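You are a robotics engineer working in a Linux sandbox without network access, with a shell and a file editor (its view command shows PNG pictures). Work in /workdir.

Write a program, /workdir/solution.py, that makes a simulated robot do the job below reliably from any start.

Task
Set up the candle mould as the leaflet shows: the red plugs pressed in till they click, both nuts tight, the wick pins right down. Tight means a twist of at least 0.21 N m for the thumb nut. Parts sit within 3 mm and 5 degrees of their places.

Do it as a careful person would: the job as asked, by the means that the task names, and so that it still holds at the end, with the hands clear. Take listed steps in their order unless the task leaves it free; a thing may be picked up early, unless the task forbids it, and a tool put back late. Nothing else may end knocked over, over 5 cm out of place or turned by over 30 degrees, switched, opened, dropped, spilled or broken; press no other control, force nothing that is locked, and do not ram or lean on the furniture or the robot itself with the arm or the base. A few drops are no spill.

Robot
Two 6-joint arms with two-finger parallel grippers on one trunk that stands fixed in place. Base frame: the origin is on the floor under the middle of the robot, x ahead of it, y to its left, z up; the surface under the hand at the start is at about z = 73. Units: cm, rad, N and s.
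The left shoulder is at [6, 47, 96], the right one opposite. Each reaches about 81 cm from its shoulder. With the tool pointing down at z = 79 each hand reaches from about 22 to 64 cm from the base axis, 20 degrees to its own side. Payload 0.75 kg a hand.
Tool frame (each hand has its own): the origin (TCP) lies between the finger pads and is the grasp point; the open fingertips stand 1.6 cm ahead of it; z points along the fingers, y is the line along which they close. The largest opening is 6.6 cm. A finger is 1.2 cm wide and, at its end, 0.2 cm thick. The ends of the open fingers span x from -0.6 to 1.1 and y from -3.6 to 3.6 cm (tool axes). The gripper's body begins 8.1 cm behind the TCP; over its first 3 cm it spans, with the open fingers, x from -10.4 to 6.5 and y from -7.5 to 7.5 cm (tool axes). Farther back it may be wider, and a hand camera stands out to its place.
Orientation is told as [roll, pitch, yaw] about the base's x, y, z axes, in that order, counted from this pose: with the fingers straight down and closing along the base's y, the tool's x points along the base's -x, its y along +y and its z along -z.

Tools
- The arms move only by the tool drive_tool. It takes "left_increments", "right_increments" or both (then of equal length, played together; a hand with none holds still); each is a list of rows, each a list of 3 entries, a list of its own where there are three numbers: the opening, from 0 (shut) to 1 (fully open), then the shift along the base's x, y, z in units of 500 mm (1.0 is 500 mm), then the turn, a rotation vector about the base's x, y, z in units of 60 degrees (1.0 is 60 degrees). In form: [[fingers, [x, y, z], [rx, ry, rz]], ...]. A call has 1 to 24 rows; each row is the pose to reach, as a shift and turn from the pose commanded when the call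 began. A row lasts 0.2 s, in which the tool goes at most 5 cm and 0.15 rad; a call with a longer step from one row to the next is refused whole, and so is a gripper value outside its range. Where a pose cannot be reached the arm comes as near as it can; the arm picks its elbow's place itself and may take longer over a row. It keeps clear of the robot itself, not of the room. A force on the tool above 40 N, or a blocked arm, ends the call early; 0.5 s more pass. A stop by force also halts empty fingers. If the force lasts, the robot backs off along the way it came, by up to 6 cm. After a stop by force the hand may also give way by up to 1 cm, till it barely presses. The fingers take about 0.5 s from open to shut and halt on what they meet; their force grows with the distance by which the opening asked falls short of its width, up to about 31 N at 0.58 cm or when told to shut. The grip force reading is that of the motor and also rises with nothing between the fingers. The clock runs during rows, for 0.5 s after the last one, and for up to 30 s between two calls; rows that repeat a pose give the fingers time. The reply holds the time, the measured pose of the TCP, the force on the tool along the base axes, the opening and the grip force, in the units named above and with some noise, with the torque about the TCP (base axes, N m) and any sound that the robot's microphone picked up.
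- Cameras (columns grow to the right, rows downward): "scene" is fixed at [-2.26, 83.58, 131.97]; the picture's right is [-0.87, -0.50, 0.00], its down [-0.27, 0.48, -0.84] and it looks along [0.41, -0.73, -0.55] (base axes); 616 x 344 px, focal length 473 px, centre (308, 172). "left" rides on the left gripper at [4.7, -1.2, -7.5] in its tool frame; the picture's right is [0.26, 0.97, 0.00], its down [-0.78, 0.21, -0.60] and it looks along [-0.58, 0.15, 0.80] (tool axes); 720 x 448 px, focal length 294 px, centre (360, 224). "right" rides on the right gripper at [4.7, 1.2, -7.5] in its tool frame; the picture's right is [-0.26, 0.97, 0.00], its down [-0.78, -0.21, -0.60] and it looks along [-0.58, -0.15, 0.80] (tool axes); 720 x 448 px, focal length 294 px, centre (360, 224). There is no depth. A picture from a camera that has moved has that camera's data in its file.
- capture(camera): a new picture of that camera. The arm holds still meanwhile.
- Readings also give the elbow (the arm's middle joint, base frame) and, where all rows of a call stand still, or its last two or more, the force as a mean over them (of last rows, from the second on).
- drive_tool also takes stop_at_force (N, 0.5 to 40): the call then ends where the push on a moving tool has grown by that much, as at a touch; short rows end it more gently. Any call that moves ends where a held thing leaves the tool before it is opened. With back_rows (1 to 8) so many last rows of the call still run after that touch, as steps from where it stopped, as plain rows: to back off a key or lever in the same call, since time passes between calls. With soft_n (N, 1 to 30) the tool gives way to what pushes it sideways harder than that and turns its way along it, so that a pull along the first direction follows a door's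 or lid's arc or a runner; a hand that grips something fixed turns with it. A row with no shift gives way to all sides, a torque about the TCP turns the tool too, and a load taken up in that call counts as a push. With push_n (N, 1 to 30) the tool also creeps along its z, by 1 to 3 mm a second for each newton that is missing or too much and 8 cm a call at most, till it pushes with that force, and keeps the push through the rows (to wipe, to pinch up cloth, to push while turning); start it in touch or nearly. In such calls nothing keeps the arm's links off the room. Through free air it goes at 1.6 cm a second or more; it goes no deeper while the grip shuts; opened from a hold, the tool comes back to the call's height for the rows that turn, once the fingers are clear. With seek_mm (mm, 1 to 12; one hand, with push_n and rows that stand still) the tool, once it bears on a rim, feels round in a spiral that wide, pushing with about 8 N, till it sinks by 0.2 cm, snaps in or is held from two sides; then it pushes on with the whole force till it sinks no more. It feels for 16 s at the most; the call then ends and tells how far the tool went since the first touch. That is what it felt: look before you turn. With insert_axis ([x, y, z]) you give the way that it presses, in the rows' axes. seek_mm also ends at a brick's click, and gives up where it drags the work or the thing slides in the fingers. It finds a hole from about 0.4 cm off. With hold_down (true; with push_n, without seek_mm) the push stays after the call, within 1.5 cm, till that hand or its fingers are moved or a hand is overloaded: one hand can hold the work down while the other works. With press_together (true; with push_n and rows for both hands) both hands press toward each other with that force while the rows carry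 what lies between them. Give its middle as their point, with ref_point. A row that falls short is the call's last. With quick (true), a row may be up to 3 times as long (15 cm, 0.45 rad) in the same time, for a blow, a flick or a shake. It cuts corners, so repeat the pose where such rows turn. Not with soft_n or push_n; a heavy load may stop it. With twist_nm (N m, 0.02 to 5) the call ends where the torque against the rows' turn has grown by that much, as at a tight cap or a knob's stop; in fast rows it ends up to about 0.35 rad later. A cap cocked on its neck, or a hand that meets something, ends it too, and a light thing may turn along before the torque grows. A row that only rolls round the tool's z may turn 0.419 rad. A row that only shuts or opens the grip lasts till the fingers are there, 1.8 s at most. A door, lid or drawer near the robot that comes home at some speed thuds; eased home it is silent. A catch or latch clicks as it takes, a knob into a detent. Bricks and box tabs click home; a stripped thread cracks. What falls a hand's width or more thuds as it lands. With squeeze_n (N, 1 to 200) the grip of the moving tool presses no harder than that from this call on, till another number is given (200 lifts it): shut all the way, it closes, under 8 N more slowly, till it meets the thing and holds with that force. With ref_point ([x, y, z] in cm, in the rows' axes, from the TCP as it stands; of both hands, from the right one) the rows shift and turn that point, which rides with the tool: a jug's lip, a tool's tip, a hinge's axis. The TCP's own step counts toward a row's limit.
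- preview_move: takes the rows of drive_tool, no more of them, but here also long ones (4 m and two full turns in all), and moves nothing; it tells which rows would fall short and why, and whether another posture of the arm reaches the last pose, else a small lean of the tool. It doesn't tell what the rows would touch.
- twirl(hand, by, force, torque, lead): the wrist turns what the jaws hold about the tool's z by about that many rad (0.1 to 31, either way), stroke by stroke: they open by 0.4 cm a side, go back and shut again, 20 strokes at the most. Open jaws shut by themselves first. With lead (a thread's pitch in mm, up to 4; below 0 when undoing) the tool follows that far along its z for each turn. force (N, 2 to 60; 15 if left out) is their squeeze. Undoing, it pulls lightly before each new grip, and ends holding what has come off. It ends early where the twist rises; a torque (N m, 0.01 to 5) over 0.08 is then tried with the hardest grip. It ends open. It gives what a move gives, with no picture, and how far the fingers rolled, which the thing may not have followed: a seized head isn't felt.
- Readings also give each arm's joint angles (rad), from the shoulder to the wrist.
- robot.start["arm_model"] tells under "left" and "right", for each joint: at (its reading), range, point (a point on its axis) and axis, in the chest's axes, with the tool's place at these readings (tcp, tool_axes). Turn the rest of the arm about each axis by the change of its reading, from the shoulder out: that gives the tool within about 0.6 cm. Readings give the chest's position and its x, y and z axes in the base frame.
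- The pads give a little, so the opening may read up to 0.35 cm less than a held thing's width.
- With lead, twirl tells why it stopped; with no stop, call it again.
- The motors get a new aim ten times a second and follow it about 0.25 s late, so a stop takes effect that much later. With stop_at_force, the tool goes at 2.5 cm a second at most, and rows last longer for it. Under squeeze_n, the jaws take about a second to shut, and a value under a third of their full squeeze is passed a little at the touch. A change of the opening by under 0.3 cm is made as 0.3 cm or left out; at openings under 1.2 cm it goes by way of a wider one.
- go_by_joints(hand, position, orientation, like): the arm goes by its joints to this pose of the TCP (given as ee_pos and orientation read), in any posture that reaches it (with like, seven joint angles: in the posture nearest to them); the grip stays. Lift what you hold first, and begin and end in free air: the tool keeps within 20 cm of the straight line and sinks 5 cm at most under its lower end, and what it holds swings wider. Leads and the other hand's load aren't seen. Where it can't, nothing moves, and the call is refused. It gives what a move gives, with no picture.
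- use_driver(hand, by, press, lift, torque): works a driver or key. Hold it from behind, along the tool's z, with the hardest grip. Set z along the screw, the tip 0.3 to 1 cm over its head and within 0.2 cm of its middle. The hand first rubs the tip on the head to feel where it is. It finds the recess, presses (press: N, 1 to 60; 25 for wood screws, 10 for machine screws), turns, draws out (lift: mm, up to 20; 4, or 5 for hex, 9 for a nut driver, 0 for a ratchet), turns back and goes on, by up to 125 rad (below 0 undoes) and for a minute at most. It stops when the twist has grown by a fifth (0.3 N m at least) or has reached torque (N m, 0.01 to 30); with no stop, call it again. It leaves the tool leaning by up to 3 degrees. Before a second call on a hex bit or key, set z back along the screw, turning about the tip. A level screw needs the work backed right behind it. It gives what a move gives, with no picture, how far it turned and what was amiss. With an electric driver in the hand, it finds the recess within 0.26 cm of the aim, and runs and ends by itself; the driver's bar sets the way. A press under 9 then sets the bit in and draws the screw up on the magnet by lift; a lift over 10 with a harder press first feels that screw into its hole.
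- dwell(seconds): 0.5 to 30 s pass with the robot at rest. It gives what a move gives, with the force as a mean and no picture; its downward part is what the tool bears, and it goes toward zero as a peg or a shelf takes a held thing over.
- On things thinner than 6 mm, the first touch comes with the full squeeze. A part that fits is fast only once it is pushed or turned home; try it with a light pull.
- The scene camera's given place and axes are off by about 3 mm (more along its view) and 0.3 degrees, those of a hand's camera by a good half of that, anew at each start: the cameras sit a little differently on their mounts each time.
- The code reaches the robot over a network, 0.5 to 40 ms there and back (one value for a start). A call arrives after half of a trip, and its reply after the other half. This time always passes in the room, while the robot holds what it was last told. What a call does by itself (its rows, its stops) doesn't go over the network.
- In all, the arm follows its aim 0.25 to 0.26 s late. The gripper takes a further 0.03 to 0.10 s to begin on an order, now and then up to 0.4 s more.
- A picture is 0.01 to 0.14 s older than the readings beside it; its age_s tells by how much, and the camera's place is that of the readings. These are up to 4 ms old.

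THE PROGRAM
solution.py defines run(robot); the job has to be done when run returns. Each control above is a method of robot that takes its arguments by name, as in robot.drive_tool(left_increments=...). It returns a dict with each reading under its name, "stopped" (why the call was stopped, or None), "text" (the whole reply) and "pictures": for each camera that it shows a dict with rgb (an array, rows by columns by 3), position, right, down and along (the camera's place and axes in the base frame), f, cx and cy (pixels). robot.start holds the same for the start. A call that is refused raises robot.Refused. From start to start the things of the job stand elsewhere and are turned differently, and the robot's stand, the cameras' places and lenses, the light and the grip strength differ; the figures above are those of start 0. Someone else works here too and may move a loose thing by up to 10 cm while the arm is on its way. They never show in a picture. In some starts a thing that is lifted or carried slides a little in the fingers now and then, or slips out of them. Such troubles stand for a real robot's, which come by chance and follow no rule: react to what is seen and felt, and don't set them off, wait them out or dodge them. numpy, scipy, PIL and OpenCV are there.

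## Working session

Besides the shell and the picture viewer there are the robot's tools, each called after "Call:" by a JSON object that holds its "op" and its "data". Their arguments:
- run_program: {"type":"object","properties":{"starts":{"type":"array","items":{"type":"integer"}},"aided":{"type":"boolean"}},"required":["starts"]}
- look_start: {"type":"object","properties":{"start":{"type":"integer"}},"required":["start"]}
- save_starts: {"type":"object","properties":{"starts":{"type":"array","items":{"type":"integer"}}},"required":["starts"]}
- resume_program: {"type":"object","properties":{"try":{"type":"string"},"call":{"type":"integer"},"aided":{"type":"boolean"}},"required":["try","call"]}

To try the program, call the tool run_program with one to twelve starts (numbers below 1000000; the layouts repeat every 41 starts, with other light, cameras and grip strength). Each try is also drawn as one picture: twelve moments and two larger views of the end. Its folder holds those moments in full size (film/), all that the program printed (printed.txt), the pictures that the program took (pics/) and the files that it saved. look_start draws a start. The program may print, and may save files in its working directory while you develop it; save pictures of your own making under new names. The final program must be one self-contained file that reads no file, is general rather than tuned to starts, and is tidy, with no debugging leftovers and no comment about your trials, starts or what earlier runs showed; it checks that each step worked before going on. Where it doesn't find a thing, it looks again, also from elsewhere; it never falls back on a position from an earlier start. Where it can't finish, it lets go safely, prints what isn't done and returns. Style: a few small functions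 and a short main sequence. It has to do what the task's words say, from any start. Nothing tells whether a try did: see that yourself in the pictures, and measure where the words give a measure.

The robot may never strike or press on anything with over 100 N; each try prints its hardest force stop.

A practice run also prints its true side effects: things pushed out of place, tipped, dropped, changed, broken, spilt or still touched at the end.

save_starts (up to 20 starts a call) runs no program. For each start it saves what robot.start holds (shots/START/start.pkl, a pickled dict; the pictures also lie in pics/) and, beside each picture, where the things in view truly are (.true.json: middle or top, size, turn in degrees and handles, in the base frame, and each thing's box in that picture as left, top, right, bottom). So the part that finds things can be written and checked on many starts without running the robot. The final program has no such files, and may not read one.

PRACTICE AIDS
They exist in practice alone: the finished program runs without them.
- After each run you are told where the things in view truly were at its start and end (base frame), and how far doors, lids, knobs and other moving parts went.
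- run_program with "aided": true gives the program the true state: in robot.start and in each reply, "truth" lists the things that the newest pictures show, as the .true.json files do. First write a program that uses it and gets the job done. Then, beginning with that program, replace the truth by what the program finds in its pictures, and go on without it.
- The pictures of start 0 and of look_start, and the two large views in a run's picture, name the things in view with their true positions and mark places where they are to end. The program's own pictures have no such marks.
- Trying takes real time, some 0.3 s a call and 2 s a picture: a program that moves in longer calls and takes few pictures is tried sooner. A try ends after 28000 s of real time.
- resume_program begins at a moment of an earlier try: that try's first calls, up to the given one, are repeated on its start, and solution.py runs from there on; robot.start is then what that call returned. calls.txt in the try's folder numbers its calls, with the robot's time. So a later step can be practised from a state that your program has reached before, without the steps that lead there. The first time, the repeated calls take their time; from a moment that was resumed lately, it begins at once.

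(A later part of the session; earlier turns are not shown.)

```bash
cd /workdir; cat src/d_bench.py
```

```text
# ---------------------------------------------------------------- the bench

@dataclass(frozen=True)
class Grip:
    """Where the fingertips go on a part, their heading on it, how far they open, and how awkward that is."""
    point: tuple
    span: float
    yaw: float = 0.0
    cost: float = 0.0

    def tool(self, tilt):
        """The tool's pose in the part's frame; the lower corner of the leaning fingertips keeps its height."""
        return pose(self.point + UP * 0.52 * abs(np.sin(tilt))) @ pointing(self.yaw, tilt) @ pose(-TIP)


@dataclass(frozen=True)
class Pinch(Grip):
    """A grip on a toppled part: from any side, the fingertips reach so far past a point of its axis."""
    depth: float = 0.0

    def tool(self, tilt):
        return pose(self.point) @ pointing(0, tilt) @ pose(UP * self.depth - TIP)


def pinches(z, span, depths):
    """Pinches at this height of a round part, the surest first."""
    return [Pinch((0, 0, z), span, 0, 0.6 * rank, depth) for rank, depth in enumerate(depths)]


def across(shifts, span, z=0.25):
    """Grips across a long part, so far off its middle."""
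    return [Grip((0, -shift, z), span, np.pi / 2, 0.015 * shift ** 2) for shift in shifts]


@dataclass(eq=False)
class Kind:
    """A kind of part: how it looks, how it is held, and where it goes. Heights are of its foot."""
    name: str
    shape: Shape
    level: float            # the height of its clearest edges
    tint: object            # a test of its colour, and
    patch: tuple            # the point of it that is tested
    width: float            # between the fingers
    squeeze: float          # how hard they hold it
    grips: list
    tight_grips: list       # for where it is hard to get at
    spots: tuple            # its places along the mould
    mouth: float            # where it first meets its place
    seat: float             # where it ends
    push: float             # the force that seats it
    care: float             # how near it has to be aimed
    lean: float = 45        # how far, in degrees, the fingers may lean on it
    long: bool = False
    falls: tuple = ()       # the angles, in degrees, by which it can topple, and
    pinches: tuple = ()     # how it is held then

    def __post_init__(self):
        self.skin = skin(self.shape.solids, 0.7)

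    def bottom(self, T):
        return apply(T, self.skin)[:, 2].min()

    def fallen(self, angle):
        """Its pose on the table when it has toppled by this angle, with the point of its pinches over the origin."""
        T = about(1, angle * DEG) @ inv(pose(self.pinches[0].point))
        return pose(-UP * self.bottom(T)) @ T


PLUGS = Kind("plug", PLUG, level=1.43, tint=lambda r, g, b: g < 0.62 * r, patch=(0, 0.9, 2.1),
             width=2.9, squeeze=14, grips=[Grip((0, 0, 1.7), 3.35)], tight_grips=[Grip((0, 0, 1.7), 3.3)],
             spots=HOLES, mouth=2.0, seat=1.2, push=22, care=0.1,
             falls=(90, 123, 180), pinches=pinches(1.12, 4.8, [0.5]))
TUBES = Kind("tube", TUBE, level=8.5, tint=lambda r, g, b: r < 0.7, patch=(0, 0, 8.5),
             width=3.5, squeeze=30, grips=[Grip((0, 0, 6.2), 4.4)], tight_grips=[Grip((0, 0, 7.2), 4.2)],
             spots=HOLES, mouth=3.6, seat=2.63, push=5, care=0.11, lean=75,
             falls=(90,), pinches=pinches(6.2, 4.4, [0.8, 0.35]))
PANS = Kind("pan", PAN, level=1.4, tint=lambda r, g, b: b > 0.65 * r, patch=(0, 0, 0.33),
            width=5.2, squeeze=30,
            grips=across((0, 2.5, 5), 6.2) + [Grip((0, y, 0.55), 4.6, 0, 1.0) for y in (-11.9, 11.9)],
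            tight_grips=across((-11, -8, -5, 0, 5, 8, 11), 5.9, 0.5),
            spots=(0,), mouth=POST_TOP, seat=11.13, push=3, care=0.09, long=True)
BARS = Kind("bar", BAR, level=1.2, tint=lambda r, g, b: g < 0.7, patch=(0, 0, 1.2),
            width=2.0, squeeze=30, grips=across((0, 2.5, 5, 8, 11), 3.0),
            tight_grips=across((-12, -9.5, 9.5, 12), 3.0),
            spots=(0,), mouth=POST_TOP, seat=12.53, push=3, care=0.085, long=True)
NUTS = Kind("nut", NUT, level=1.5, tint=lambda r, g, b: g > 0.62 * r, patch=(0, 0.9, 1.5),
            width=2.9, squeeze=20, grips=[Grip((0, 0, 0.3), 4.0)],
            tight_grips=[Grip((x, 0, 0.65), 3.6) for x in (-0.35, 0.35)],
            spots=POSTS, mouth=POST_TOP, seat=14.43, push=4, care=0.09,
            falls=(90, 180), pinches=pinches(1.0, 4.0, [0.35, -0.08]))
PINS = Kind("pin", PIN, level=13.3, tint=lambda r, g, b: g > 1.15 * r, patch=(0, 0, 12.7),
            width=1.4, squeeze=30, grips=[Grip((0, 0, 11.5), 2.4)], tight_grips=[Grip((0, 0, 11.8), 2.1)],
            spots=HOLES, mouth=13.73, seat=2.6, push=5, care=0.07, lean=75,
            falls=(87.4,), pinches=pinches(12.05, 2.4, [0.22]))
KINDS = PLUGS, TUBES, PANS, BARS, NUTS, PINS


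@dataclass(eq=False)
class Part:
    kind: Kind
    pose: np.ndarray
    home: bool = False          # seated in its place
    waiting: bool = False       # set down on its way there


def on_mould(T):
    return upright(T) and T[2, 3] > 0.9


def resting(kind, T, shift):
    """The doubt about the pose T of a part that rests at a known height."""
    if upright(T):
        tilt = 0.7 * DEG if kind is PINS else 0.1 * DEG
        return spread([shift, shift, 0.05], [tilt, tilt], shift / 8 if kind.long else 0.01)
    doubt = spread([shift, shift, 0.05], [0.1 * DEG] * 2, shift / 5)
    return carried(doubt, inv(T) @ pose(apply(T, kind.pinches[0].point)))


def closest(views, point):
    """Those of the views that were taken from about as near to a point as any."""
    ranges = [norm(view.camera[:3, 3] - point) for view in views]
    return [view for view, far in zip(views, ranges) if far < 1.5 * min(ranges)]


def in_range(views, kind, T):
    """Whether one of the views shows a part at T from near enough to tell what it is."""
    return any(norm((view.camera - T)[:3, 3]) < 55 and view.shows(apply(T, kind.skin[::8])).any() for view in views)


def looks_like(kind, T, views, solids):
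    """Whether the views show the colour of this kind of part at T.

    A lying tube has none: it mirrors the room. A plug that shows its dark hole isn't upside down."""
    points = apply(T, [kind.patch, (0, 0, 0.65)])
    views = closest([view for view in views if view.shows(points[:1], solids)[0]], points[0])
    if not views or kind is TUBES and not upright(T):
        return upright(T) or kind is TUBES
    patch, hole = np.median([view.sample(view.project(points)[None])[0] for view in views], 0)
    return kind.tint(*patch) and not (kind is PLUGS and T[2, 2] < -0.9 and hole[0] < 0.8 * patch[0])


SEATED = 0.3                # how far off its height a part may be seen
AREA = np.array([-32.0, -58.0]), (62, 106)
TABLE = faces(box((-80, 80), (-120, 120), (-5, 0)))[None]
UNEXPLORED = np.array([faces(box((-80, 80), (-120, 120), (0, 15.5))),
                       faces(np.vstack([box((10, 50), (-120, 120), (0,)), box((23, 50), (-120, 120), (28,))]))])
GAZE = np.array([-0.25, 0.0, 0.97])
# Where the left camera looks first: x, y on the table, and the hand's heading and tilt in degrees.
SURVEY = np.array([(0, 2, -40, 15), (0, 4, -75, 25), (0, 10, -100, 0), (7, 6, -55, 5), (-2, 0, -15, 20), (-15, 2, -15, -10),
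                   (-15, 24, -15, -10), (-2, 26, -95, -5), (-2, 24, -15, 5), (12, 24, -15, 15), (-6, 38, -15, 0)])


def mirror(arm):
    return 1, arm.sign, arm.sign, 1


class Bench:
    """The two arms and all that they know of the things on the table."""

    def __init__(self, robot):
        self.robot = robot
        self.arms = [Arm(robot, "left"), Arm(robot, "right")]
        self.fixtures = UNEXPLORED
        self.parts = []
        self.due = None             # the kind whose turn it is
        self.failed = []            # holds that have failed since the last good carry

    def other(self, arm):
        return self.arms[arm is self.arms[0]]

    def solids(self, *skip):
        skip += tuple(arm.held for arm in self.arms)
        return np.vstack([self.fixtures, *(p.kind.shape.placed(p.pose) for p in self.parts if p not in skip)])

    def obstacles(self, arm, *skip):
        return np.vstack([TABLE, self.solids(*skip), self.other(arm).solids() - (0, 0, 0, 2.5)])

    def travel(self, arm, goal):
        path, solids = None, self.obstacles(arm)
        if goal is not None and arm.held and arm.held.kind is not PINS:
            path = arm.low_route(goal, solids, self.work_area[0][0] + 3)
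        if goal is not None and not path:
            path = arm.route(goal, solids, 4 if arm.held else 13)
        if not path:
            raise Trouble(f"the {arm.side} arm has no clear way")
        arm.trim[:] = 0
        arm.follow(path, 2.2 if arm.held else 3.5)

    def park(self, arm):
        if abs(arm.q - arm.rest).max() > 0.05:
            self.travel(arm, arm.rest)

    def viewpoints(self, arm, target, yaw, tilt, distance):
        """Free joint angles from which the camera sees a point, the nearest to the wished ones first."""
        solids = self.obstacles(arm)
        changes = [(y, t, d) for y in (0, -15, 15, -30, 30) for t in (0, -10, 10, 20, 30, 40) for d in (0, -4, 4, 9, 15)]
        for y, t, d in sorted(changes, key=lambda c: norm(np.divide(c, (15, 10, 5)))):
            T = pointing(yaw + y * DEG, tilt + t * DEG)
            T[:3, 3] = target - apply(T, arm.lens[:3, 3] + (distance + d) * GAZE)
            q = arm.geometry.joints(T, 1)
            if q is not None and arm.gaps(q, solids).min() > 1.8:
                yield q

    def look(self, arm):
        """A new view, its camera set right by the base where that shows."""
        view, geometry = arm.look(), arm.geometry
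        slopes = geometry.sensitivity(arm.q)
        others = [self.other(arm).solids()] + [p.kind.shape.placed(p.pose) for p in self.parts]
        found = fit([view], BASE, np.eye(4), 2 * (slopes @ geometry.doubt @ slopes.T + geometry.JITTER), others)
        if found.match > 0.6 and found.count > 25:
            view.camera = inv(found.pose) @ view.camera
            geometry.learn(arm.q, view.camera @ inv(arm.lens), found)
        view.found = found  #D
        return view

    def tour(self, arm, stops):
        """Views of these stops, as far as the arm gets there."""
        views = []
        for x, y, yaw, tilt in stops:
            q = next(self.viewpoints(arm, np.array([x, y, 0]), yaw * DEG, tilt * DEG, 35), None)
            if q is not None and arm.route(q, self.obstacles(arm), 13):
                self.travel(arm, q)
                arm.opening = FULL_WIDTH
                if arm.width < FULL_WIDTH - 0.5:
                    arm.open(FULL_WIDTH)
                views.append(self.look(arm))
        return views

    def find_base(self, arm):
        """Looks for the base and makes it the origin of this arm's work frame."""
        for x, y, tilt in ((31, 8, 27), (27, 10, 12), (36, 12, 33), (31, 18, 22), (30, 2, 22)):
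            tool = pose((x, y * arm.sign, TABLE_HEIGHT + 27)) @ pointing(-0.26 * arm.sign, tilt * DEG)
            arm.follow([joints_for(inv(arm.mount) @ tool)])
            view = arm.look()
            corner = arm.geometry.shoulder[:2, 3] - arm.mount[:2, 3] + (22, -35)
            wide = spread([1.5, 1.5, 2], [3 * DEG] * 3)
            guesses = candidates([view], BASE, headings(-18, 19, 3), 2, (corner, (50, 70)), 12, 2.5)
            best = max((fit([view], BASE, T, wide) for T in guesses), key=Fit.merit)
            shifted = [fit([view], BASE, best.pose @ pose((0, y, 0)), wide / 4) for y in (-5, 0, 5)]
            best = max(best, *shifted, key=Fit.merit)
            print(arm.side, "base", offset(best.pose).round(2), round(best.match, 2), best.count)  #D
            if best.match > 0.83 and best.count > 100:
                view.camera = inv(best.pose) @ view.camera
                origin = flat(*best.pose[:2, 3], 0, heading(best.pose))
                for each in self.arms:
                    if not each.geometry.sightings:
                        each.geometry.shoulder = inv(origin) @ each.geometry.shoulder
                arm.geometry.learn(arm.q, view.camera @ inv(arm.lens), best)
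                return view
        raise Trouble("the mould's base was not found")

    def survey(self):
        """Calibrates both arms and returns their views of the whole table."""
        for arm in self.arms:
            arm.restart()
            arm.follow([arm.rest])
        views = []
        for arm in self.arms:
            taken = [self.find_base(arm)] + self.tour(arm, SURVEY * mirror(arm))
            arm.align_lens(taken)
            self.park(arm)
            views += taken
        return views

    def find_fixtures(self, views):
        """Finds the leaflet and the pins' block; the space behind the mould stays barred if the leaflet isn't found."""
        wide = spread([1.5, 2.5, 0.1], [0.2 * DEG, 0.5 * DEG, 2 * DEG])
        guesses = [flat(11.5, y, 0, yaw * DEG) for y in range(-15, 16, 6) for yaw in (-5, 0, 5)]
        for _ in range(2):
            leaflet = max((fit(views[::2], LEAFLET, T, wide) for T in guesses), key=lambda f: f.match)
            guesses = [leaflet.pose @ pose((0, y, 0)) for y in range(-24, 25, 4)]
        blocks = [fit(views, BLOCK, T, resting(BARS, T, 0.3), [BASE.faces])
                  for T in candidates(views, BLOCK, headings(0, 180, 5), BLOCK_TOP, AREA, 6)]
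        block = max(blocks, key=lambda f: f.match)
        print("leaflet", offset(leaflet.pose).round(2), round(leaflet.match, 2), "block", offset(block.pose).round(2), round(block.match, 2))  #D
        robot = np.mean([arm.geometry.root() @ inv(arm.mount) for arm in self.arms], 0)
        self.fixtures = np.vstack([BASE.faces, STAND @ inv(robot), BLOCK.placed(block.pose),
                                   LEAFLET.placed(leaflet.pose) if leaflet.match > 0.8 else UNEXPLORED[1:]])

    def guesses(self, kind, views, toppled):
        """Poses on the table at which the views may show a part of this kind."""
        attitudes = headings(0, 180, 2) if kind.long else [pose(UP * 0.5 * (kind is PINS))]
        poses = candidates(views, kind.shape, attitudes, kind.level, AREA, 30 if kind is PINS else 12)
        for T in map(kind.fallen, kind.falls * toppled):
            level = apply(T, kind.pinches[0].point)[2]
            poses += candidates(views, kind.shape, headings(0, 360, 4 if T[2, 2] > -0.9 else 360, T), level, AREA, 30, 1.5)
        return poses

    def detect(self, kind, views, guesses, sure):
        """Takes in the missing parts of this kind that the views show at these poses, the surest first."""
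        solids, middle = [self.solids()], np.r_[kind.skin.mean(0), 1]
        found = [fit(views, kind.shape, T, resting(kind, T, 0.2 if upright(T) else 0.5), solids)
                 for T in guesses if in_range(views, kind, T) and looks_like(kind, T, views, solids)]
        for f in sorted(found, key=Fit.merit, reverse=True):
            apart = all(norm((p.pose - f.pose)[:2] @ middle) > kind.width for p in self.parts if p.kind is kind)
            free = kind is PINS or distances(apply(f.pose, kind.skin), self.fixtures).min() > -0.8
            clear = f.match > sure + 0.08 * (not upright(f.pose)) and f.count > 70
            if clear and apart and free and self.missing(kind) and looks_like(kind, f.pose, views, solids):
                self.parts.append(Part(kind, f.pose))
                print("  found", kind.name, f.pose[:3, 3].round(2), f.pose[:3, 2].round(2), round(f.match, 2), f.count)  #D

    def judge(self, views, part, T):
        """The fit of a part that should sit as at T, and how far above or below that it is at most."""
        kind, side, pivot = part.kind, 0.06 if part.kind.long and on_mould(T) else 0.15, np.eye(4)
        guesses = [(0, 0.15, 0.7), (0, 0.6, 2.5)]       # how much higher, give or take, and how far tilted
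        if kind is PINS:
            side, pivot = 0.1, pose(UP * (kind.mouth - kind.seat))
            guesses.append((0.8, 0.35, 2.5))
        fits = [fit(views, kind.shape, pose(UP * up) @ T, carried(doubt, pivot), [self.solids(part)])
                for up, z, tilt in guesses for doubt in [spread([side, side, z], [tilt * DEG] * 2, side / 13)]]
        benefit = 0.2 if part.home and kind is not PINS else 0.07
        found = max(fits, key=lambda f: f.match + benefit * (f is fits[0]))
        error = abs(apply(found.pose, kind.skin) - apply(T, kind.skin))[:, 2].max()
        print("    check", kind.name, (offset(inv(T) @ found.pose)[:3] * 10).round(1), (offset(inv(T) @ found.pose)[3:] / DEG).round(1), *[round(f.match, 2) for f in fits], found.count, "error", round(error, 2), end="")  #D
        self.robot.tell(self, None, T, part.kind) if getattr(self.robot, "truth", None) else print()  #D
        return found, error

    def detect_on_mould(self, kind, views):
        """Parts of this kind that aren't known yet and are in or on their places."""
        parts = []
        for y in kind.spots:
            T = flat(0, y, kind.seat)
            if all(norm((p.pose - T)[:3, 3]) > 3 for p in self.parts if p.kind is kind):
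                found, error = self.judge(views, Part(kind, T), T)
                if found.match > 0.68 and found.count > 15 and looks_like(kind, found.pose, views, [self.solids()]):
                    home = error < SEATED and (kind is not PLUGS or self.clicks() > self.count(PLUGS, home=True))
                    parts.append(Part(kind, T if home else found.pose, home, True))
                    print("  found on mould", kind.name, y, home)  #D
        return parts

    def clicks(self):
        """How many plugs have snapped in and not popped out again."""
        return sum(arm.heard.count("snap") - arm.heard.count("pop") for arm in self.arms)

    def explore(self):
        views = self.survey()
        self.find_fixtures(views)
        for kind in KINDS:
            self.detect(kind, views, self.guesses(kind, views, False), 0.55)
        places = [p.pose[:2, 3] for p in self.parts]
        self.work_area = np.min(places, 0), np.max(places, 0)
        for kind in filter(self.missing, KINDS):
            self.search(Part(kind, np.eye(4)))

    def count(self, kind, home=False):
        return sum(p.kind is kind and p.home >= home for p in self.parts)

    def missing(self, kind):
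        return len(kind.spots) - self.count(kind)

    def review(self, views, lost, sure):
        """Forgets the loose parts that are gone from their places, and takes in those that are missing."""
        for part in [p for p in self.parts if not on_mould(p.pose)]:
            found = fit(views, part.kind.shape, part.pose, resting(part.kind, part.pose, 0.1), [self.solids(part)])
            if found.count > 60 and found.match < 0.35:
                print("  gone", part.kind.name, part.pose[:2, 3].round(1), round(found.match, 2), found.count)  #D
                self.parts.remove(part)
        for kind in filter(self.missing, KINDS):
            last_seen = [lost.pose] if kind is lost.kind and abs(kind.bottom(lost.pose)) < 0.4 else []
            self.detect(kind, views, self.guesses(kind, views, True) + last_seen, sure)
            if kind is self.due:
                self.parts += self.detect_on_mould(kind, views)[:self.missing(kind)]
        return not any(map(self.missing, KINDS))

    def search(self, lost):
        """Looks for missing parts from several sides, first around the one that was lost and then all over the table."""
        views, near = [], lost.pose[:3, 3]
        for arm in sorted(self.arms, key=lambda a: norm(a.geometry.root()[:2, 3] - near[:2])):
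            outward = bearing(arm.geometry.root(), near)
            self.park(self.other(arm))
            views += self.tour(arm, [(*near[:2], outward / DEG + turn, 0) for turn in (-50, 0, 50)])
            if self.review(views, lost, 0.68):
                return
        for arm in self.arms:
            self.park(self.other(arm))
            views += self.tour(arm, SURVEY * mirror(arm) + RANDOM.normal(0, (3, 3, 8, 3), SURVEY.shape))
        self.review(views, lost, 0.58)
```

```bash
cd /workdir; cat src/e_plan.py
```

```text
# ---------------------------------------------------------------- planning

EASY, HARD = 1.4, 2.6       # costs of a carry
RIGHTS_ITSELF = 30          # a plug or a nut that is let go at this lean, in degrees, falls upright
TILTS = (-30, -15, 0, 10, 20, 28, 35, 42, 50, 58, 66)


@dataclass(frozen=True)
class Hold:
    """A way to hold a part: the arm, the grip and the lean of the fingers."""
    arm: Arm
    grip: Grip
    tilt: float

    def tool(self):
        return self.grip.tool(self.tilt)


def rise(kind, T):
    """How far a part at T has to rise to come free."""
    if on_mould(T):
        return max(0, kind.mouth - T[2, 3])
    return BLOCK_TOP - T[2, 3] if kind is PINS and upright(T) else 0


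def guises(kind, T, outward, turns):
    """The poses that a part at T has as well by its symmetry, each with what it costs to grip it so."""
    if kind.long:
        return [(0, flat(*T[:3, 3], heading(T) + half)) for half in (0, np.pi)]
    if abs(T[2, 2]) > 0.9:
        flip = about(1, np.pi * (T[2, 2] < 0))
        return [(abs(t) / 100, flat(*T[:3, 3], outward + t * DEG) @ flip) for t in sorted(turns, key=abs)]
    T = T @ about(2, np.arctan2(T[2, 1], T[2, 0]))
    ends = [T, T @ pose(UP * TUBE_LENGTH) @ about(1, np.pi)] if kind is TUBES else [T]
    return [(abs(t) / 25, end @ about(2, half + t * DEG))
            for t, half, end in product((0, -15, 15, -30, 30), (0, np.pi), ends)]


def stance(hold, kind, T, solids, poses):
    """The cost and the best of its poses for a hold to grip a part at T, let it go and lift it."""
    arm, best, grip = hold.arm, (np.inf, None), hold.tool()
    for cost, turned in poses:
        tool = turned @ grip
        lean = np.arccos(np.clip(-tool[2, 2], -1, 1))
        cost += hold.grip.cost + 0.4 * lean ** 2 + 0.3 * (tool[2, 0] > 0.02)
        if cost >= best[0] or lean > 76 * DEG:
            continue
        way = [tool, tool @ BACK] + [pose(UP * z) @ tool for z in np.linspace(1, rise(kind, T) + HOVER, 3)]
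        joints = list(takewhile(lambda q: q is not None, (arm.geometry.joints(P, 1 if on_mould(T) else 0.45) for P in way)))
        if len(joints) < len(way) or arm.gaps(joints[0], solids, hold.grip.span, False).min() < 0.12:
            continue
        gap = min(arm.gaps(q, solids, hold.grip.span, False).min() for q in joints[1:])
        _, _, elbow, _, wrist, _ = np.min(joints, 0)
        cost += 2 * max(0, 1.2 - gap) + 2 * max(0, 0.85 - elbow) + max(0, 0.6 - wrist)
        if gap > 0.2 and cost < best[0]:
            best = cost, turned
    return best


@dataclass
class Carry:
    """A part, the way it is held, and its poses where it is taken and where it is left."""
    cost: float
    part: Part
    hold: Hold
    start: np.ndarray
    end: np.ndarray


def cheapest(part, starts, ends):
    """The best carry between two tables of stances, or None."""
    carries = [Carry(starts[h][0] + ends[h][0], part, h, starts[h][1], ends[h][1]) for h in starts if h in ends]
    return min(carries, key=lambda c: c.cost, default=None)


def lowest_cost(table):
    return min((cost for cost, _ in table.values()), default=np.inf)


class Planner(Bench):
    """Chooses the next carry: to a part's place, on the way there, or out of the way."""

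    def holds(self, kind, grips, tilts):
        return [Hold(arm, grip, t * DEG) for arm in self.arms for grip in grips for t in tilts if t <= kind.lean]

    def pinches(self, kind):
        return [Hold(arm, grip, t * DEG) for arm in self.arms for grip in kind.pinches for t in range(-175, 181, 5)]

    def stances(self, kind, T, *skip, extra=(), holds=None, turns=range(-120, 121, 12)):
        """The holds that work for a part at T, each with its cost and the part's pose for it."""
        if holds is None:
            holds = self.holds(kind, kind.grips, TILTS) if upright(T) else self.pinches(kind)
        solids = np.vstack([TABLE, self.solids(*skip), *extra])
        poses = {arm: guises(kind, T, bearing(arm.geometry.root(), T[:3, 3]), turns) for arm in self.arms}
        table = {hold: stance(hold, kind, T, solids, poses[hold.arm]) for hold in holds if hold not in self.failed}
        return {hold: entry for hold, entry in table.items() if entry[1] is not None}

    def starts(self, part, *skip):
        """The stances in which a part can be picked up; if it is hard to get at, the best few of a closer search."""
        table = self.stances(part.kind, part.pose, part, *skip)
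        if table or not upright(part.pose):
            return table
        holds = self.holds(part.kind, part.kind.tight_grips, range(-45, 76, 5))
        table = self.stances(part.kind, part.pose, part, *skip, holds=holds, turns=range(-180, 180, 3))
        return dict(sorted(table.items(), key=lambda item: item[1][0])[:8])

    def loose(self, *kinds):
        parts = [p for p in self.parts if p.kind in kinds and not p.home]
        return sorted(parts, key=lambda p: distances(p.pose[None, :3, 3], BASE.faces[:1])[0])

    def open_spots(self, kind):
        """The places still to be filled, beginning at the end away from the parts."""
        filled = [p.pose[1, 3] for p in self.parts if p.kind is kind and p.home]
        side = np.sign(sum(p.pose[1, 3] for p in self.parts if p.kind is kind and not on_mould(p.pose)))
        return sorted((y for y in kind.spots if all(abs(y - f) > 1 for f in filled)), key=lambda y: y * side)

    def middle(self):
        """The point of the table that both arms reach best."""
        return np.mean([arm.geometry.root()[:2, 3] for arm in self.arms], 0) + (29, 0)

    def places(self, part, near, attitudes):
        """Free places on the table for a part in these attitudes, the nearest to a point first."""
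        solids, (low, high), margin = self.solids(part), self.work_area, 10 * part.kind.long
        points = [(x, y) for x in np.arange(low[0], 7, 2) for y in np.arange(low[1] + margin, high[1] - margin, 2)
                  if abs(y) > 21 + margin or x < -10]
        tried = [part.pose[:2, 3]]
        for point in sorted(np.array(points), key=lambda point: norm(point - near)):
            if len(tried) < 16 and all(norm(point - other) > 4.5 for other in tried):
                free = [T for T in flat(*point) @ np.array(attitudes) for skin in [apply(T, part.kind.skin)]
                        if skin[:, 0].min() > low[0] - 3 and distances(skin, solids).min() > 2]
                tried += [point] * bool(free)
                yield from free

    def stations(self, part, near):
        """Where a part can wait upright, the nearest to a point first: a pin only in an empty tube."""
        if part.kind in (PLUGS, NUTS) and not upright(part.pose):
            return self.places(part, near, [np.eye(4), *headings(0, 360, 45, part.kind.fallen(RIGHTS_ITSELF))])
        if part.kind is not PINS:
            return self.places(part, near, [np.eye(4)])
        taken = [p.pose[1, 3] for p in self.parts if p.kind is PINS and on_mould(p.pose)]
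        empty = [y for y in HOLES if all(abs(y - t) > 1 for t in taken)]
        return [flat(0, y, PINS.seat) for y in sorted(empty, key=lambda y: abs(y - near[1]))]

    def shelve(self, part, stations, next_cost):
        """A carry that takes a part to one of these stations; next_cost tells what the step after that would cost."""
        starts, best, lowest = self.starts(part), None, np.inf
        for T in stations if starts else ():
            carry = cheapest(part, starts, self.stances(part.kind, T, part, holds=starts))
            cost = carry.cost + next_cost(T) if carry else np.inf
            if cost < lowest:
                best, lowest = carry, cost
            if lowest < lowest_cost(starts) + 2 * EASY:
                break
        return best

    def relay(self, part):
        """A carry that lays a toppled part down so that the next one can stand it up."""
        kind, ends = part.kind, {}
        for T in islice(self.stations(part, self.middle()), 4):
            ends |= self.stances(kind, T, part, holds=self.pinches(kind))
        lying = self.places(part, self.middle(), headings(0, 360, 30, kind.fallen(kind.falls[0])))
        return self.shelve(part, lying, lambda T: lowest_cost(self.stances(kind, T, part, holds=ends)))

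    def make_room(self, T, works):
        """A carry that takes away a loose part in the way at T; works tells whether doing without some is enough."""
        def gap(part):
            return distances(T[None, :3, 3], part.kind.shape.placed(part.pose)).min()

        blockers = sorted((p for p in self.loose(*KINDS[:-1]) if 0 < gap(p) + (p.pose is not T) < 15), key=gap)
        if not blockers or not works(*blockers):
            return None
        for part in blockers[::-1]:
            if works(*(p for p in blockers if p is not part)):
                blockers.remove(part)
        for part in blockers:
            away = (part.pose - T)[:2, 3]
            stations = self.stations(part, T[:2, 3] + 25 * away / norm(away))
            carry = self.shelve(part, stations, lambda U: self.later(part, U) + 9 * (norm((U - T)[:2, 3]) < 18))
            if carry:
                return carry
        return None

    def free(self, part, near, next_cost):
        """A carry that stands a part at a station, or one that prepares for that."""
        return (self.shelve(part, self.stations(part, near), next_cost)
                or (None if upright(part.pose) else self.relay(part))
                or self.make_room(part.pose, lambda *skip: self.starts(part, *skip)))

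    def toward(self, kind, y):
        """The next carry toward filling this place, or None."""
        seat, loose = flat(0, y, kind.seat), self.loose(kind)
        misplaced = [p for p in loose if norm((p.pose - seat)[:2, 3]) < 1]
        toppled = [p for p in loose if not upright(p.pose)]
        ends = self.stances(kind, seat, *misplaced)

        def direct(part, T):
            return cheapest(part, self.stances(kind, T, part, holds=ends), ends)

        def onward(part, T, limit):
            carry = direct(part, T)
            return carry.cost if carry and carry.cost < limit else np.inf

        if toppled:
            carry = self.free(toppled[0], (self.middle()[0], y), lambda T: min(onward(toppled[0], T, np.inf), HARD))
        elif not ends:
            carry = self.make_room(seat, lambda *skip: self.stances(kind, seat, *misplaced, *skip))
        else:
            carries = []
            for part in misplaced or loose:
                carries.append(direct(part, part.pose))
                if carries[-1] and carries[-1].cost < (np.inf if part.waiting else EASY):
                    return carries[-1]
            carry = min(filter(None, carries), key=lambda c: c.cost, default=None)
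            limit = carry.cost - 0.5 if carry else np.inf
            if limit > HARD - 0.5:
                detours = (self.free(p, self.middle(), lambda T: onward(p, T, limit)) for p in misplaced or loose)
                carry = next(filter(None, detours), carry)
        return carry

    def later(self, part, T):
        """What it would cost to take a part from T when its turn has come."""
        earlier = KINDS[:KINDS.index(part.kind) + (not part.kind.long)]
        mould = [k.shape.placed(flat(0, y, k.seat)) for k in earlier for y in k.spots]
        return lowest_cost(self.stances(part.kind, T, part, *self.loose(*earlier), extra=mould))

    def rescue(self, part):
        """A carry that takes a part away from where the growing mould would shut it in, or None."""
        cost = self.later(part, part.pose)
        if part.waiting or cost < EASY or cost < lowest_cost(self.stances(part.kind, part.pose, part)) + 0.8 < np.inf:
            return None
        return self.free(part, (-14, part.pose[1, 3]), lambda T: self.later(part, T))

    def poke(self, part, *points):
        """The arm and the attitude with which shut fingertips best get to these points at a part, or None."""
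        solids, best, best_score = np.vstack([TABLE, self.solids(part)]), None, 0
        for arm, tilt, turn in product(self.arms, range(10, 51, 10), range(-60, 61, 20)):
            hold = Hold(arm, Grip((0, 0, 0), 0, bearing(arm.geometry.root(), points[0]) + turn * DEG), tilt * DEG)
            joints = [arm.geometry.joints(pose(p) @ hold.tool() @ back, 1) for p in points for back in (np.eye(4), BACK)]
            if all(q is not None for q in joints):
                score = min(min(arm.gaps(q, solids, 0).min() for q in joints), 1) - tilt / 400 - abs(turn) / 1000
                if score > best_score:
                    best, best_score = hold, score
        return best
```

```bash
cd /workdir; cat src/a_geo.py src/b_see.py
```

```text
"""Sets up the candle mould: plugs, tubes, pan, bar, nuts and pins, in the leaflet's order.

Lengths are in cm, angles in rad, and poses are 4 x 4 matrices. The work frame has its origin
on the table under the middle of the mould's base, y along the base and z up. Each arm
calibrates itself from what its camera sees of the base, and all parts are found and measured
by fitting their outlines to the pictures.
"""
from contextlib import suppress
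from dataclasses import dataclass
from heapq import heappop, heappush
from itertools import chain, islice, product, takewhile
from math import dist

import cv2
import numpy as np
from numpy.linalg import inv, norm
from scipy.ndimage import gaussian_filter1d, maximum_filter
from scipy.spatial import ConvexHull
from scipy.spatial.transform import Rotation

DEG = np.pi / 180
UP = np.array([0.0, 0.0, 1.0])
TABLE_HEIGHT = 73.0
RANDOM = np.random.default_rng(0)


class Trouble(Exception):
    """A step could not be done."""


# ---------------------------------------------------------------- poses

def pose(shift=(0, 0, 0), turn=(0, 0, 0)):
    T = np.eye(4)
    T[:3, :3] = cv2.Rodrigues(np.array(turn, float))[0]
    T[:3, 3] = shift
    return T


def about(axis, angle):
    return pose(turn=np.eye(3)[axis] * angle)


def nudge(x):
    return pose(x[:3], x[3:])


def swing(T):
    """The rotation vector of a pose."""
    return Rotation.from_matrix(T[:3, :3]).as_rotvec()


def offset(T):
    """The shift and the rotation vector of a pose: the inverse of nudge."""
    return np.r_[T[:3, 3], swing(T)]


def apply(T, points):
    return np.asarray(points) @ T[:3, :3].T + T[:3, 3]


def heading(T):
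    return np.arctan2(T[1, 0], T[0, 0])


def bearing(T, point):
    """The heading from a pose's origin toward a point."""
    return np.arctan2(point[1] - T[1, 3], point[0] - T[0, 3])


def flat(x, y, z=0.0, yaw=0.0):
    return pose((x, y, z), UP * yaw)


def upright(T):
    return T[2, 2] > 0.9


def spread(*sigmas):
    return np.diag(np.square(np.concatenate([np.ravel(s) for s in sigmas])))


def carried(doubt, T):
    """A doubt about a pose, given in the axes of T, in the axes that T is given in."""
    R, lever = T[:3, :3], np.cross(np.eye(3), T[:3, 3])
    A = np.block([[R, lever @ R], [0 * R, R]])
    return A @ doubt @ A.T


DOWN = np.diag([-1.0, 1.0, -1.0, 1.0])


def pointing(yaw, tilt):
    """The tool's attitude with the fingers leaning from straight down toward the heading yaw."""
    return about(2, yaw) @ about(1, -tilt) @ DOWN


# ---------------------------------------------------------------- shapes

ANY, DARK, GREEN = (0, 0, 0), (0.6, 0.6, 0.5), (0.9, 0.1, 0.3)


def box(x, y, z):
    return np.array([(a, b, c) for a in x for b in y for c in z], float)


def drum(radius, z, y=0.0):
    a = np.arange(10) * np.pi / 5
    return np.array([(radius * np.cos(t), y + radius * np.sin(t), h) for t in a for h in z])


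def faces(corners):
    """The planes that bound a convex solid, repeated to a fixed number."""
    planes = ConvexHull(corners).equations
    _, first = np.unique(planes.round(4), axis=0, return_index=True)
    return np.resize(planes[first], (16, 4))


def edge(points, along, outward, tone):
    """Rows of an outline: a point, its tangent, its outward direction and the tone inside."""
    return np.hstack(np.broadcast_arrays(points, along, outward, np.array(tone, float)))


def ring(radius, z, count, tone=ANY, y=0.0):
    a = (np.arange(count) + 0.5) * 2 * np.pi / count
    out = np.stack([np.cos(a), np.sin(a), 0 * a], 1)
    return edge(out * radius + (0, y, z), np.cross(UP, out), out, tone)


def line(a, b, count, outward, tone=ANY):
    a, b = np.array(a, float), np.array(b, float)
    steps = (np.arange(count)[:, None] + 0.5) / count
    return edge(a + steps * (b - a), (b - a) / norm(b - a), outward, tone)


def oblong(x, y, z, count, tone=ANY):
    sides = [line((s * x, -y, z), (s * x, y, z), count, (s, 0, 0), tone) for s in (-1, 1)]
    ends = [line((-x, s * y, z), (x, s * y, z), 6, (0, s, 0), tone) for s in (-1, 1)]
    return np.vstack(sides + ends)


class Shape:
    """Convex solids, the sharp edges on them, and upright rods (y, radius, foot, top, tone)."""

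    def __init__(self, solids, edges, rods=()):
        self.solids = solids
        self.faces = np.array([faces(s) for s in solids])
        self.edges = np.vstack(edges)
        self.rods = rods

    def outline(self, eye):
        rows = [self.edges]
        for y, radius, foot, top, tone in self.rods:
            toward = np.arctan2(eye[1] - y, eye[0])
            half = np.arccos(min(1.0, radius / np.hypot(eye[0], eye[1] - y)))
            for a in (toward - half, toward + half):
                out = np.array([np.cos(a), np.sin(a), 0])
                at = out * radius + (0, y, 0)
                rows.append(line(at + UP * foot, at + UP * top, 3 + int(top - foot), out, tone))
        return np.vstack(rows)

    def placed(self, T):
        return self.faces @ inv(T)


HOLES = (-7.5, -2.5, 2.5, 7.5)
POSTS = (-11.8, 11.8)
POST_TOP, BLOCK_TOP, TUBE_LENGTH = 15.2, 5.5, 8.5

BASE = Shape(
    [box((-3.75, 3.75), (-13.5, 13.5), (0, 2))] + [drum(0.4, (2, POST_TOP), y) for y in POSTS],
    [oblong(3.75, 13.5, 2, 24)] + [ring(1.25, 2, 14, DARK, y) for y in HOLES],
    [(y, 0.4, 2.3, POST_TOP - 0.2, ANY) for y in POSTS])
PLUG = Shape(
    [drum(1.2, (0, 0.8)), drum(2, (0.8, 1.43)), drum(1.45, (1.43, 2.35))],
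    [ring(2, 1.43, 32), ring(2, 0.8, 32), ring(1.27, 2.35, 20), ring(1.05, 0, 20)],
    [(0, 1.2, 0.2, 0.75, ANY), (0, 1.45, 1.5, 2.15, ANY)])
TUBE = Shape(
    [drum(1.75, (0, TUBE_LENGTH))],
    [ring(1.53, TUBE_LENGTH, 32, DARK), ring(1.75, TUBE_LENGTH, 32), ring(1.75, 0, 24)],
    [(0, 1.75, 0.3, TUBE_LENGTH - 0.3, ANY)])
PAN = Shape(
    [box((-2.6, 2.6), (-13.5, 13.5), (0, 0.33))]
    + [box((s * 2.45, s * 2.6), (-13.5, 13.5), (0, 1.4)) for s in (-1, 1)]
    + [box((-2.6, 2.6), (y - 0.08, y + 0.08), (0, 1.4)) for y in (-13.42, -10.4, 10.4, 13.42)],
    [oblong(2.6, 13.5, 1.4, 24)] + [ring(1.35, 0.33, 14, ANY, y) for y in HOLES]
    + [ring(0.5, 0.33, 10, ANY, y) for y in POSTS])
BAR = Shape(
    [box((-1, 1), (-13.5, 13.5), (0, 1.2))],
    [oblong(1, 13.5, z, 24) for z in (0, 1.2)] + [ring(0.27, 1.2, 6, DARK, y) for y in HOLES]
    + [ring(0.48, 1.2, 10, ANY, y) for y in POSTS])
NUT = Shape(
    [drum(0.8, (0, 0.5)), drum(1.5, (0.5, 1.5))],
    [ring(1.475, z, 32) for z in (0.5, 1.5)] + [ring(0.41, 1.5, 14, DARK), ring(0.51, 0, 14, DARK), ring(0.79, 0, 14)],
    [(0, 1.475, 0.6, 1.4, ANY)])
PIN = Shape(
    [drum(0.2, (0, 11.13)), drum(0.7, (11.13, 13))],
    [ring(0.49, 13, 16), ring(0.7, 11.13, 12, GREEN)],
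    [(0, 0.7, 11.3, 12.7, GREEN), (0, 0.2, 0.2, 10.9, ANY)])
BLOCK = Shape([box((-1.68, 1.68), (-6.9, 6.9), (0, BLOCK_TOP))],
              [oblong(1.68, 6.9, BLOCK_TOP, 12), oblong(1.68, 6.9, 0, 12, DARK)])
STAND = faces(box((-30, 18.2), (-100, 100), (0, 83)))[None]     # the robot's own, in its base frame
BOARD = np.array([(0, -21, 0.64), (0, 21, 0.64), (14.9, 21, 26.6), (14.9, -21, 26.6)])
LEAFLET = Shape([np.vstack([BOARD, box((0, 19), (-21, 21), (0,))])],
                [line(a, b, 24, a + b - 2 * BOARD.mean(0)) for a, b in zip(BOARD, np.roll(BOARD, 1, 0))])

TIP = np.array([0.5, 0.0, 1.52])
FINGER = [np.vstack([box((-0.03, 1.02), (-0.06, 0.3), (1.52,)), box((-2.3, 1.8), (0.4, 2.4), (-4.5,))]),
          np.vstack([box((-2.3, 3.2), (0.4, 3.9), (-4.6, -6)), box((-2.7, 2.7), (0.4, 3.9), (-8.1,))])]
BODY = [box((-2.7, 3.0), (-7.5, 7.5), (-8.1, -11.5)), box((-3.5, 3.5), (-3.5, 3.5), (-11, -22)),
        box((-10.4, 0), (-2.3, 2.3), (-9.5, -14.5))]
FINGER_FACES = np.array([faces(corners) for corners in FINGER])
BODY_FACES = np.array([faces(corners) for corners in BODY])


def finger_poses(width):
    return [np.diag([1, s, 1, 1]) @ pose((0, width / 2, 0)) for s in (-1, 1)]


def hand_faces(width):
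    return np.vstack([BODY_FACES] + [FINGER_FACES @ inv(T) for T in finger_poses(width)])


def fingertips(width):
    """The outline of the fingertips as the hand's own camera sees it."""
    edges = []
    for s, T in zip((-1, 1), finger_poses(width)):
        far, near, back, outer, heel = apply(T, [(-0.02, -0.06, 1.51), (1, -0.06, 1.5), (-0.73, 0.13, -0.5),
                                                 (0.91, 0.31, 1.5), (1.3, 1.05, -0.35)])
        edges += [line(far, near, 8, (0, -s, 1), DARK), line(far, back, 8, (-1, -s, 0), DARK),
                  line(outer, heel, 8, (1, s, 1), DARK)]
    return Shape(BODY, edges)


def skin(solids, spacing):
    """Points all over the surfaces of these solids."""
    points = []
    for corners in solids:
        for a, b, c in corners[ConvexHull(corners).simplices]:
            n = int(max(norm(a - b), norm(b - c), norm(c - a)) / spacing * 1.5) + 1
            points += [a + (i * (b - a) + j * (c - a)) / n for i in range(n + 1) for j in range(n + 1 - i)]
    points = np.vstack([*solids, points])
    return points[np.unique(np.rint(points / spacing), axis=0, return_index=True)[1]]


def distances(points, solids):
    """For each solid, how far the nearest of the points stays outside it."""
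    centre = (points.min(0) + points.max(0)) / 2
    gaps = (solids @ np.r_[centre, 1]).max(1) - norm(points - centre, axis=1).max()
    near = solids[gaps < 3].astype(np.float32)
    gaps[gaps < 3] = (near[..., :3] @ points.T.astype(np.float32) + near[..., 3:]).max(1).min(1)
    return gaps


def hidden(points, eye, solids, margin):
    """Which points lie behind or within one of the solids, grown by the margin."""
    at = solids[..., :3] @ points.T + solids[..., 3:] - margin
    rate = solids[..., :3] @ (eye - points).T
    with np.errstate(divide="ignore", invalid="ignore"):
        crossing = -at / rate
    enter = np.where(rate < 0, crossing, 0).max(1)
    leave = np.where(rate >= 0, crossing, 1).min(1)
    return (np.maximum(enter, 0) < np.minimum(leave, 1)).any(0)


# ---------------------------------------------------------------- seeing

class View:
    """A picture, the pose of its camera, the solids of the hand that stand in its way, and the arm's joint angles."""

    def __init__(self, picture, camera, screens, joints=None):
        self.rgb = picture["rgb"]
        self.image = cv2.GaussianBlur(self.rgb.astype(np.float32) / 255, (0, 0), 0.7)
        self.focal = picture["f"]
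        self.centre = np.array([picture["cx"], picture["cy"]]) - 0.5
        self.camera = camera
        self.screens = screens
        self.joints = joints

    def project(self, points):
        local = apply(inv(self.camera), points)
        return local[..., :2] / np.maximum(local[..., 2:], 1e-3) * self.focal + self.centre

    def sample(self, pixels):
        return cv2.remap(self.image, pixels.astype(np.float32), None, cv2.INTER_LINEAR,
                         borderMode=cv2.BORDER_REPLICATE)

    def shows(self, points, solids=()):
        """Which points are within the picture and clear of the robot and of these solids."""
        pixels = self.project(points)
        seen = ((pixels > 4) & (pixels < np.array(self.rgb.shape[1::-1]) - 5)).all(1)
        screens = np.vstack([self.screens @ inv(self.camera), *solids])
        seen[seen] = ~hidden(points[seen], self.camera[:3, 3], screens, 0.1)
        return seen


def probe(view, shape, T, solids, reach):
    """For each visible point of an outline: how its image moves across the edge with the pose,
    and how strong an edge the picture has at each half pixel within reach of it."""
    eye = apply(inv(T), view.camera[:3, 3])
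    rows = shape.outline(eye)
    rows = rows[~hidden(rows[:, :3], eye, shape.faces, -0.03)]
    rows = rows[view.shows(apply(T, rows[:, :3]), solids)]
    steps = np.arange(-2 * reach - 1, 2 * reach + 2) / 2
    if not len(rows):
        return np.zeros((0, 6)), np.zeros((0, len(steps) - 2))
    points, along, outward, tone = np.split(rows, 4, axis=1)
    pixels = view.project(apply(T, points))
    moves = np.stack([view.project(apply(T, points + 1e-4 * e)) - pixels for e in np.eye(3)], 2) / 1e-4
    tangent = np.einsum("nij,nj->ni", moves, along)
    tangent /= norm(tangent, axis=1, keepdims=True) + 1e-9
    normal = tangent[:, ::-1] * (1, -1)
    slope = np.einsum("ni,nij->nj", normal, moves)
    sign = np.sign((slope * outward).sum(1, keepdims=True))
    normal, slope = normal * sign, slope * sign
    across = pixels[:, None] + normal[:, None] * steps[:, None]
    colours = sum(view.sample(across + s * tangent[:, None]) for s in (-1, 0, 1)) / 3
    change = colours[:, 2:] - colours[:, :-2]
    strength = np.where(tone.any(1, keepdims=True), np.einsum("nkc,nc->nk", change, tone), norm(change, axis=2))
    return np.hstack([slope, np.cross(points, slope)]), np.maximum(strength, 0)


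def probe_all(views, *rest):
    return [np.vstack(block) for block in zip(*(probe(view, *rest) for view in views))]


def nearest_edges(strength, reach):
    """The distance in pixels to the likeliest edge of each profile, and how far to trust it."""
    left, mid, right = strength[:, :-2], strength[:, 1:-1], strength[:, 2:]
    steps = (np.arange(mid.shape[1]) - mid.shape[1] // 2) / 2
    peaks = mid * ((mid >= right) & (mid > left))
    best = np.argmax(np.sqrt(peaks) * np.exp(-0.7 * (steps / reach) ** 2), 1)
    a, b, c, peak = (v[np.arange(len(best)), best] for v in (left, mid, right, peaks))
    return steps[best] + 0.25 * np.clip((a - c) / (a - 2 * b + c - 1e-9), -2, 2), np.minimum(peak / 0.035, 1) ** 2


def search(views, shape, T, doubt, solids):
    """Narrows a wide doubt about a pose by trying random poses against the pictures' edges."""
    x, scatter = np.zeros(6), doubt
    for _ in range(6):
        slopes, _ = probe_all(views, shape, T @ nudge(x), solids, 1)
        width = np.sqrt(((slopes @ scatter) * slopes).sum(1).mean()) if len(slopes) else 0
        if width < 1.2:
            break
        reach = int(min(3 * width + 2, 60))
        slopes, strength = probe_all(views, shape, T @ nudge(x), solids, reach)
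        strength = gaussian_filter1d(strength / (strength + 0.04), width / 3, axis=1)
        tries = RANDOM.multivariate_normal(np.zeros(6), scatter, 2500, check_valid="ignore")
        tries[0] = 0
        cells = np.clip(np.rint(2 * (tries @ slopes.T + reach)), 0, 4 * reach).astype(int)
        score = strength[np.arange(len(slopes)), cells].mean(1)
        score -= 0.002 * (((x + tries) @ inv(doubt)) * (x + tries)).sum(1)
        elite = tries[np.argsort(-score)[:40]]
        x = x + elite[0]
        scatter = 0.7 * (elite - elite[0]).T @ (elite - elite[0]) / len(elite)
    return x


@dataclass
class Fit:
    pose: np.ndarray
    match: float            # the share of the visible outline that lies on edges of the pictures
    count: int              # how many points of the outline are visible
    weight: np.ndarray      # what the pictures alone tell about the pose: normal matrix ...
    pull: np.ndarray        # ... and right-hand side

    def merit(self):
        return self.match * self.count / (self.count + 25)


def fit(views, shape, T, doubt, solids=()):
    """The pose near T (doubt: its covariance, in its own axes) at which the outline fits the views."""
    x = search(views, shape, T, doubt, solids)
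    for reach in (4, 3, 2, 2):
        slopes, strength = probe_all(views, shape, T @ nudge(x), solids, reach)
        gaps, trust = nearest_edges(strength, reach)
        step = np.zeros(6)
        for _ in range(4):
            weights = trust / (1 + ((gaps - slopes @ step) / (0.3 * reach)) ** 2)
            weight, pull = slopes.T @ (slopes * weights[:, None]), slopes.T @ (weights * gaps)
            step = np.linalg.solve(weight + inv(doubt), pull - inv(doubt) @ x)
        x = x + step
    match = (np.sqrt(trust) * (abs(gaps - slopes @ step) < 1)).sum() / max(len(gaps), 1)
    return Fit(T @ nudge(x), match, len(gaps), weight, pull - weight @ step)


CELL = 0.15


def edge_map(views, corner, size, z):
    """The edges of the views laid onto the plane at height z, as doubled directions, and averaged."""
    x, y = np.meshgrid(*(corner[k] + CELL * np.arange(int(size[k] / CELL)) for k in (0, 1)), indexing="ij")
    points = np.stack([x, y, np.full_like(x, z)], -1)
    total, cover = np.zeros(x.shape + (2,), np.float32), np.full(x.shape, 0.5, np.float32)
    for view in views:
        rough = points[::6, ::6]
        seen = view.shows(rough.reshape(-1, 3)).reshape(rough.shape[:2]).astype(np.uint8)
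        if not seen.any():
            continue
        seen = cv2.resize(cv2.erode(seen, None), None, fx=6, fy=6, interpolation=cv2.INTER_NEAREST)
        seen = seen[:len(x), :x.shape[1]]
        image = view.sample(view.project(points))
        gx, gy = cv2.Sobel(image, -1, 0, 1), cv2.Sobel(image, -1, 1, 0)
        doubled = np.dstack([(gx * gx - gy * gy).sum(2), 2 * (gx * gy).sum(2)])
        total += doubled * (seen / (np.hypot(*doubled.transpose(2, 0, 1)) + 0.15))[..., None]
        cover += seen
    return total / cover[..., None]


def candidates(views, shape, attitudes, z, area, count, blur=1.0):
    """The poses, each one of these attitudes shifted within the area, whose edges near height z best match the views."""
    edges = cv2.GaussianBlur(edge_map(views, *area, z), (0, 0), blur)
    best, choice = np.zeros(edges.shape[:2]), np.zeros(edges.shape[:2], int)
    for index, T in enumerate(attitudes):
        rows = shape.outline(apply(inv(T), (1, 0, 100)))
        rows = rows[abs(apply(T, rows[:, :3])[:, 2] - z) < 1.15]
        cells = np.rint(apply(T, rows[:, :3])[:, :2] / CELL).astype(int)
        half = abs(cells).max()
        u, v, _ = T[:3, :3] @ rows[:, 3:6].T
        stencil = np.zeros((2, 2 * half + 1, 2 * half + 1), np.float32)
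        np.add.at(stencil, (slice(None), *(cells + half).T), np.array([v * v - u * u, -2 * u * v]) / (u @ u + v @ v))
        score = sum(cv2.filter2D(edges[..., k], -1, stencil[k], borderType=cv2.BORDER_CONSTANT) for k in (0, 1))
        choice[score > best], best = index, np.maximum(score, best)
    peaks = sorted(zip(*np.nonzero((best == maximum_filter(best, 15)) & (best > 0.02))), key=lambda p: -best[p])
    return [flat(*(area[0] + CELL * np.array(p))) @ attitudes[choice[p]] for p in peaks[:count]]


def headings(first, last, step, T=np.eye(4)):
    """A pose turned about the vertical by each of these angles, given in degrees."""
    return [about(2, angle * DEG) @ T for angle in range(first, last, step)]
```

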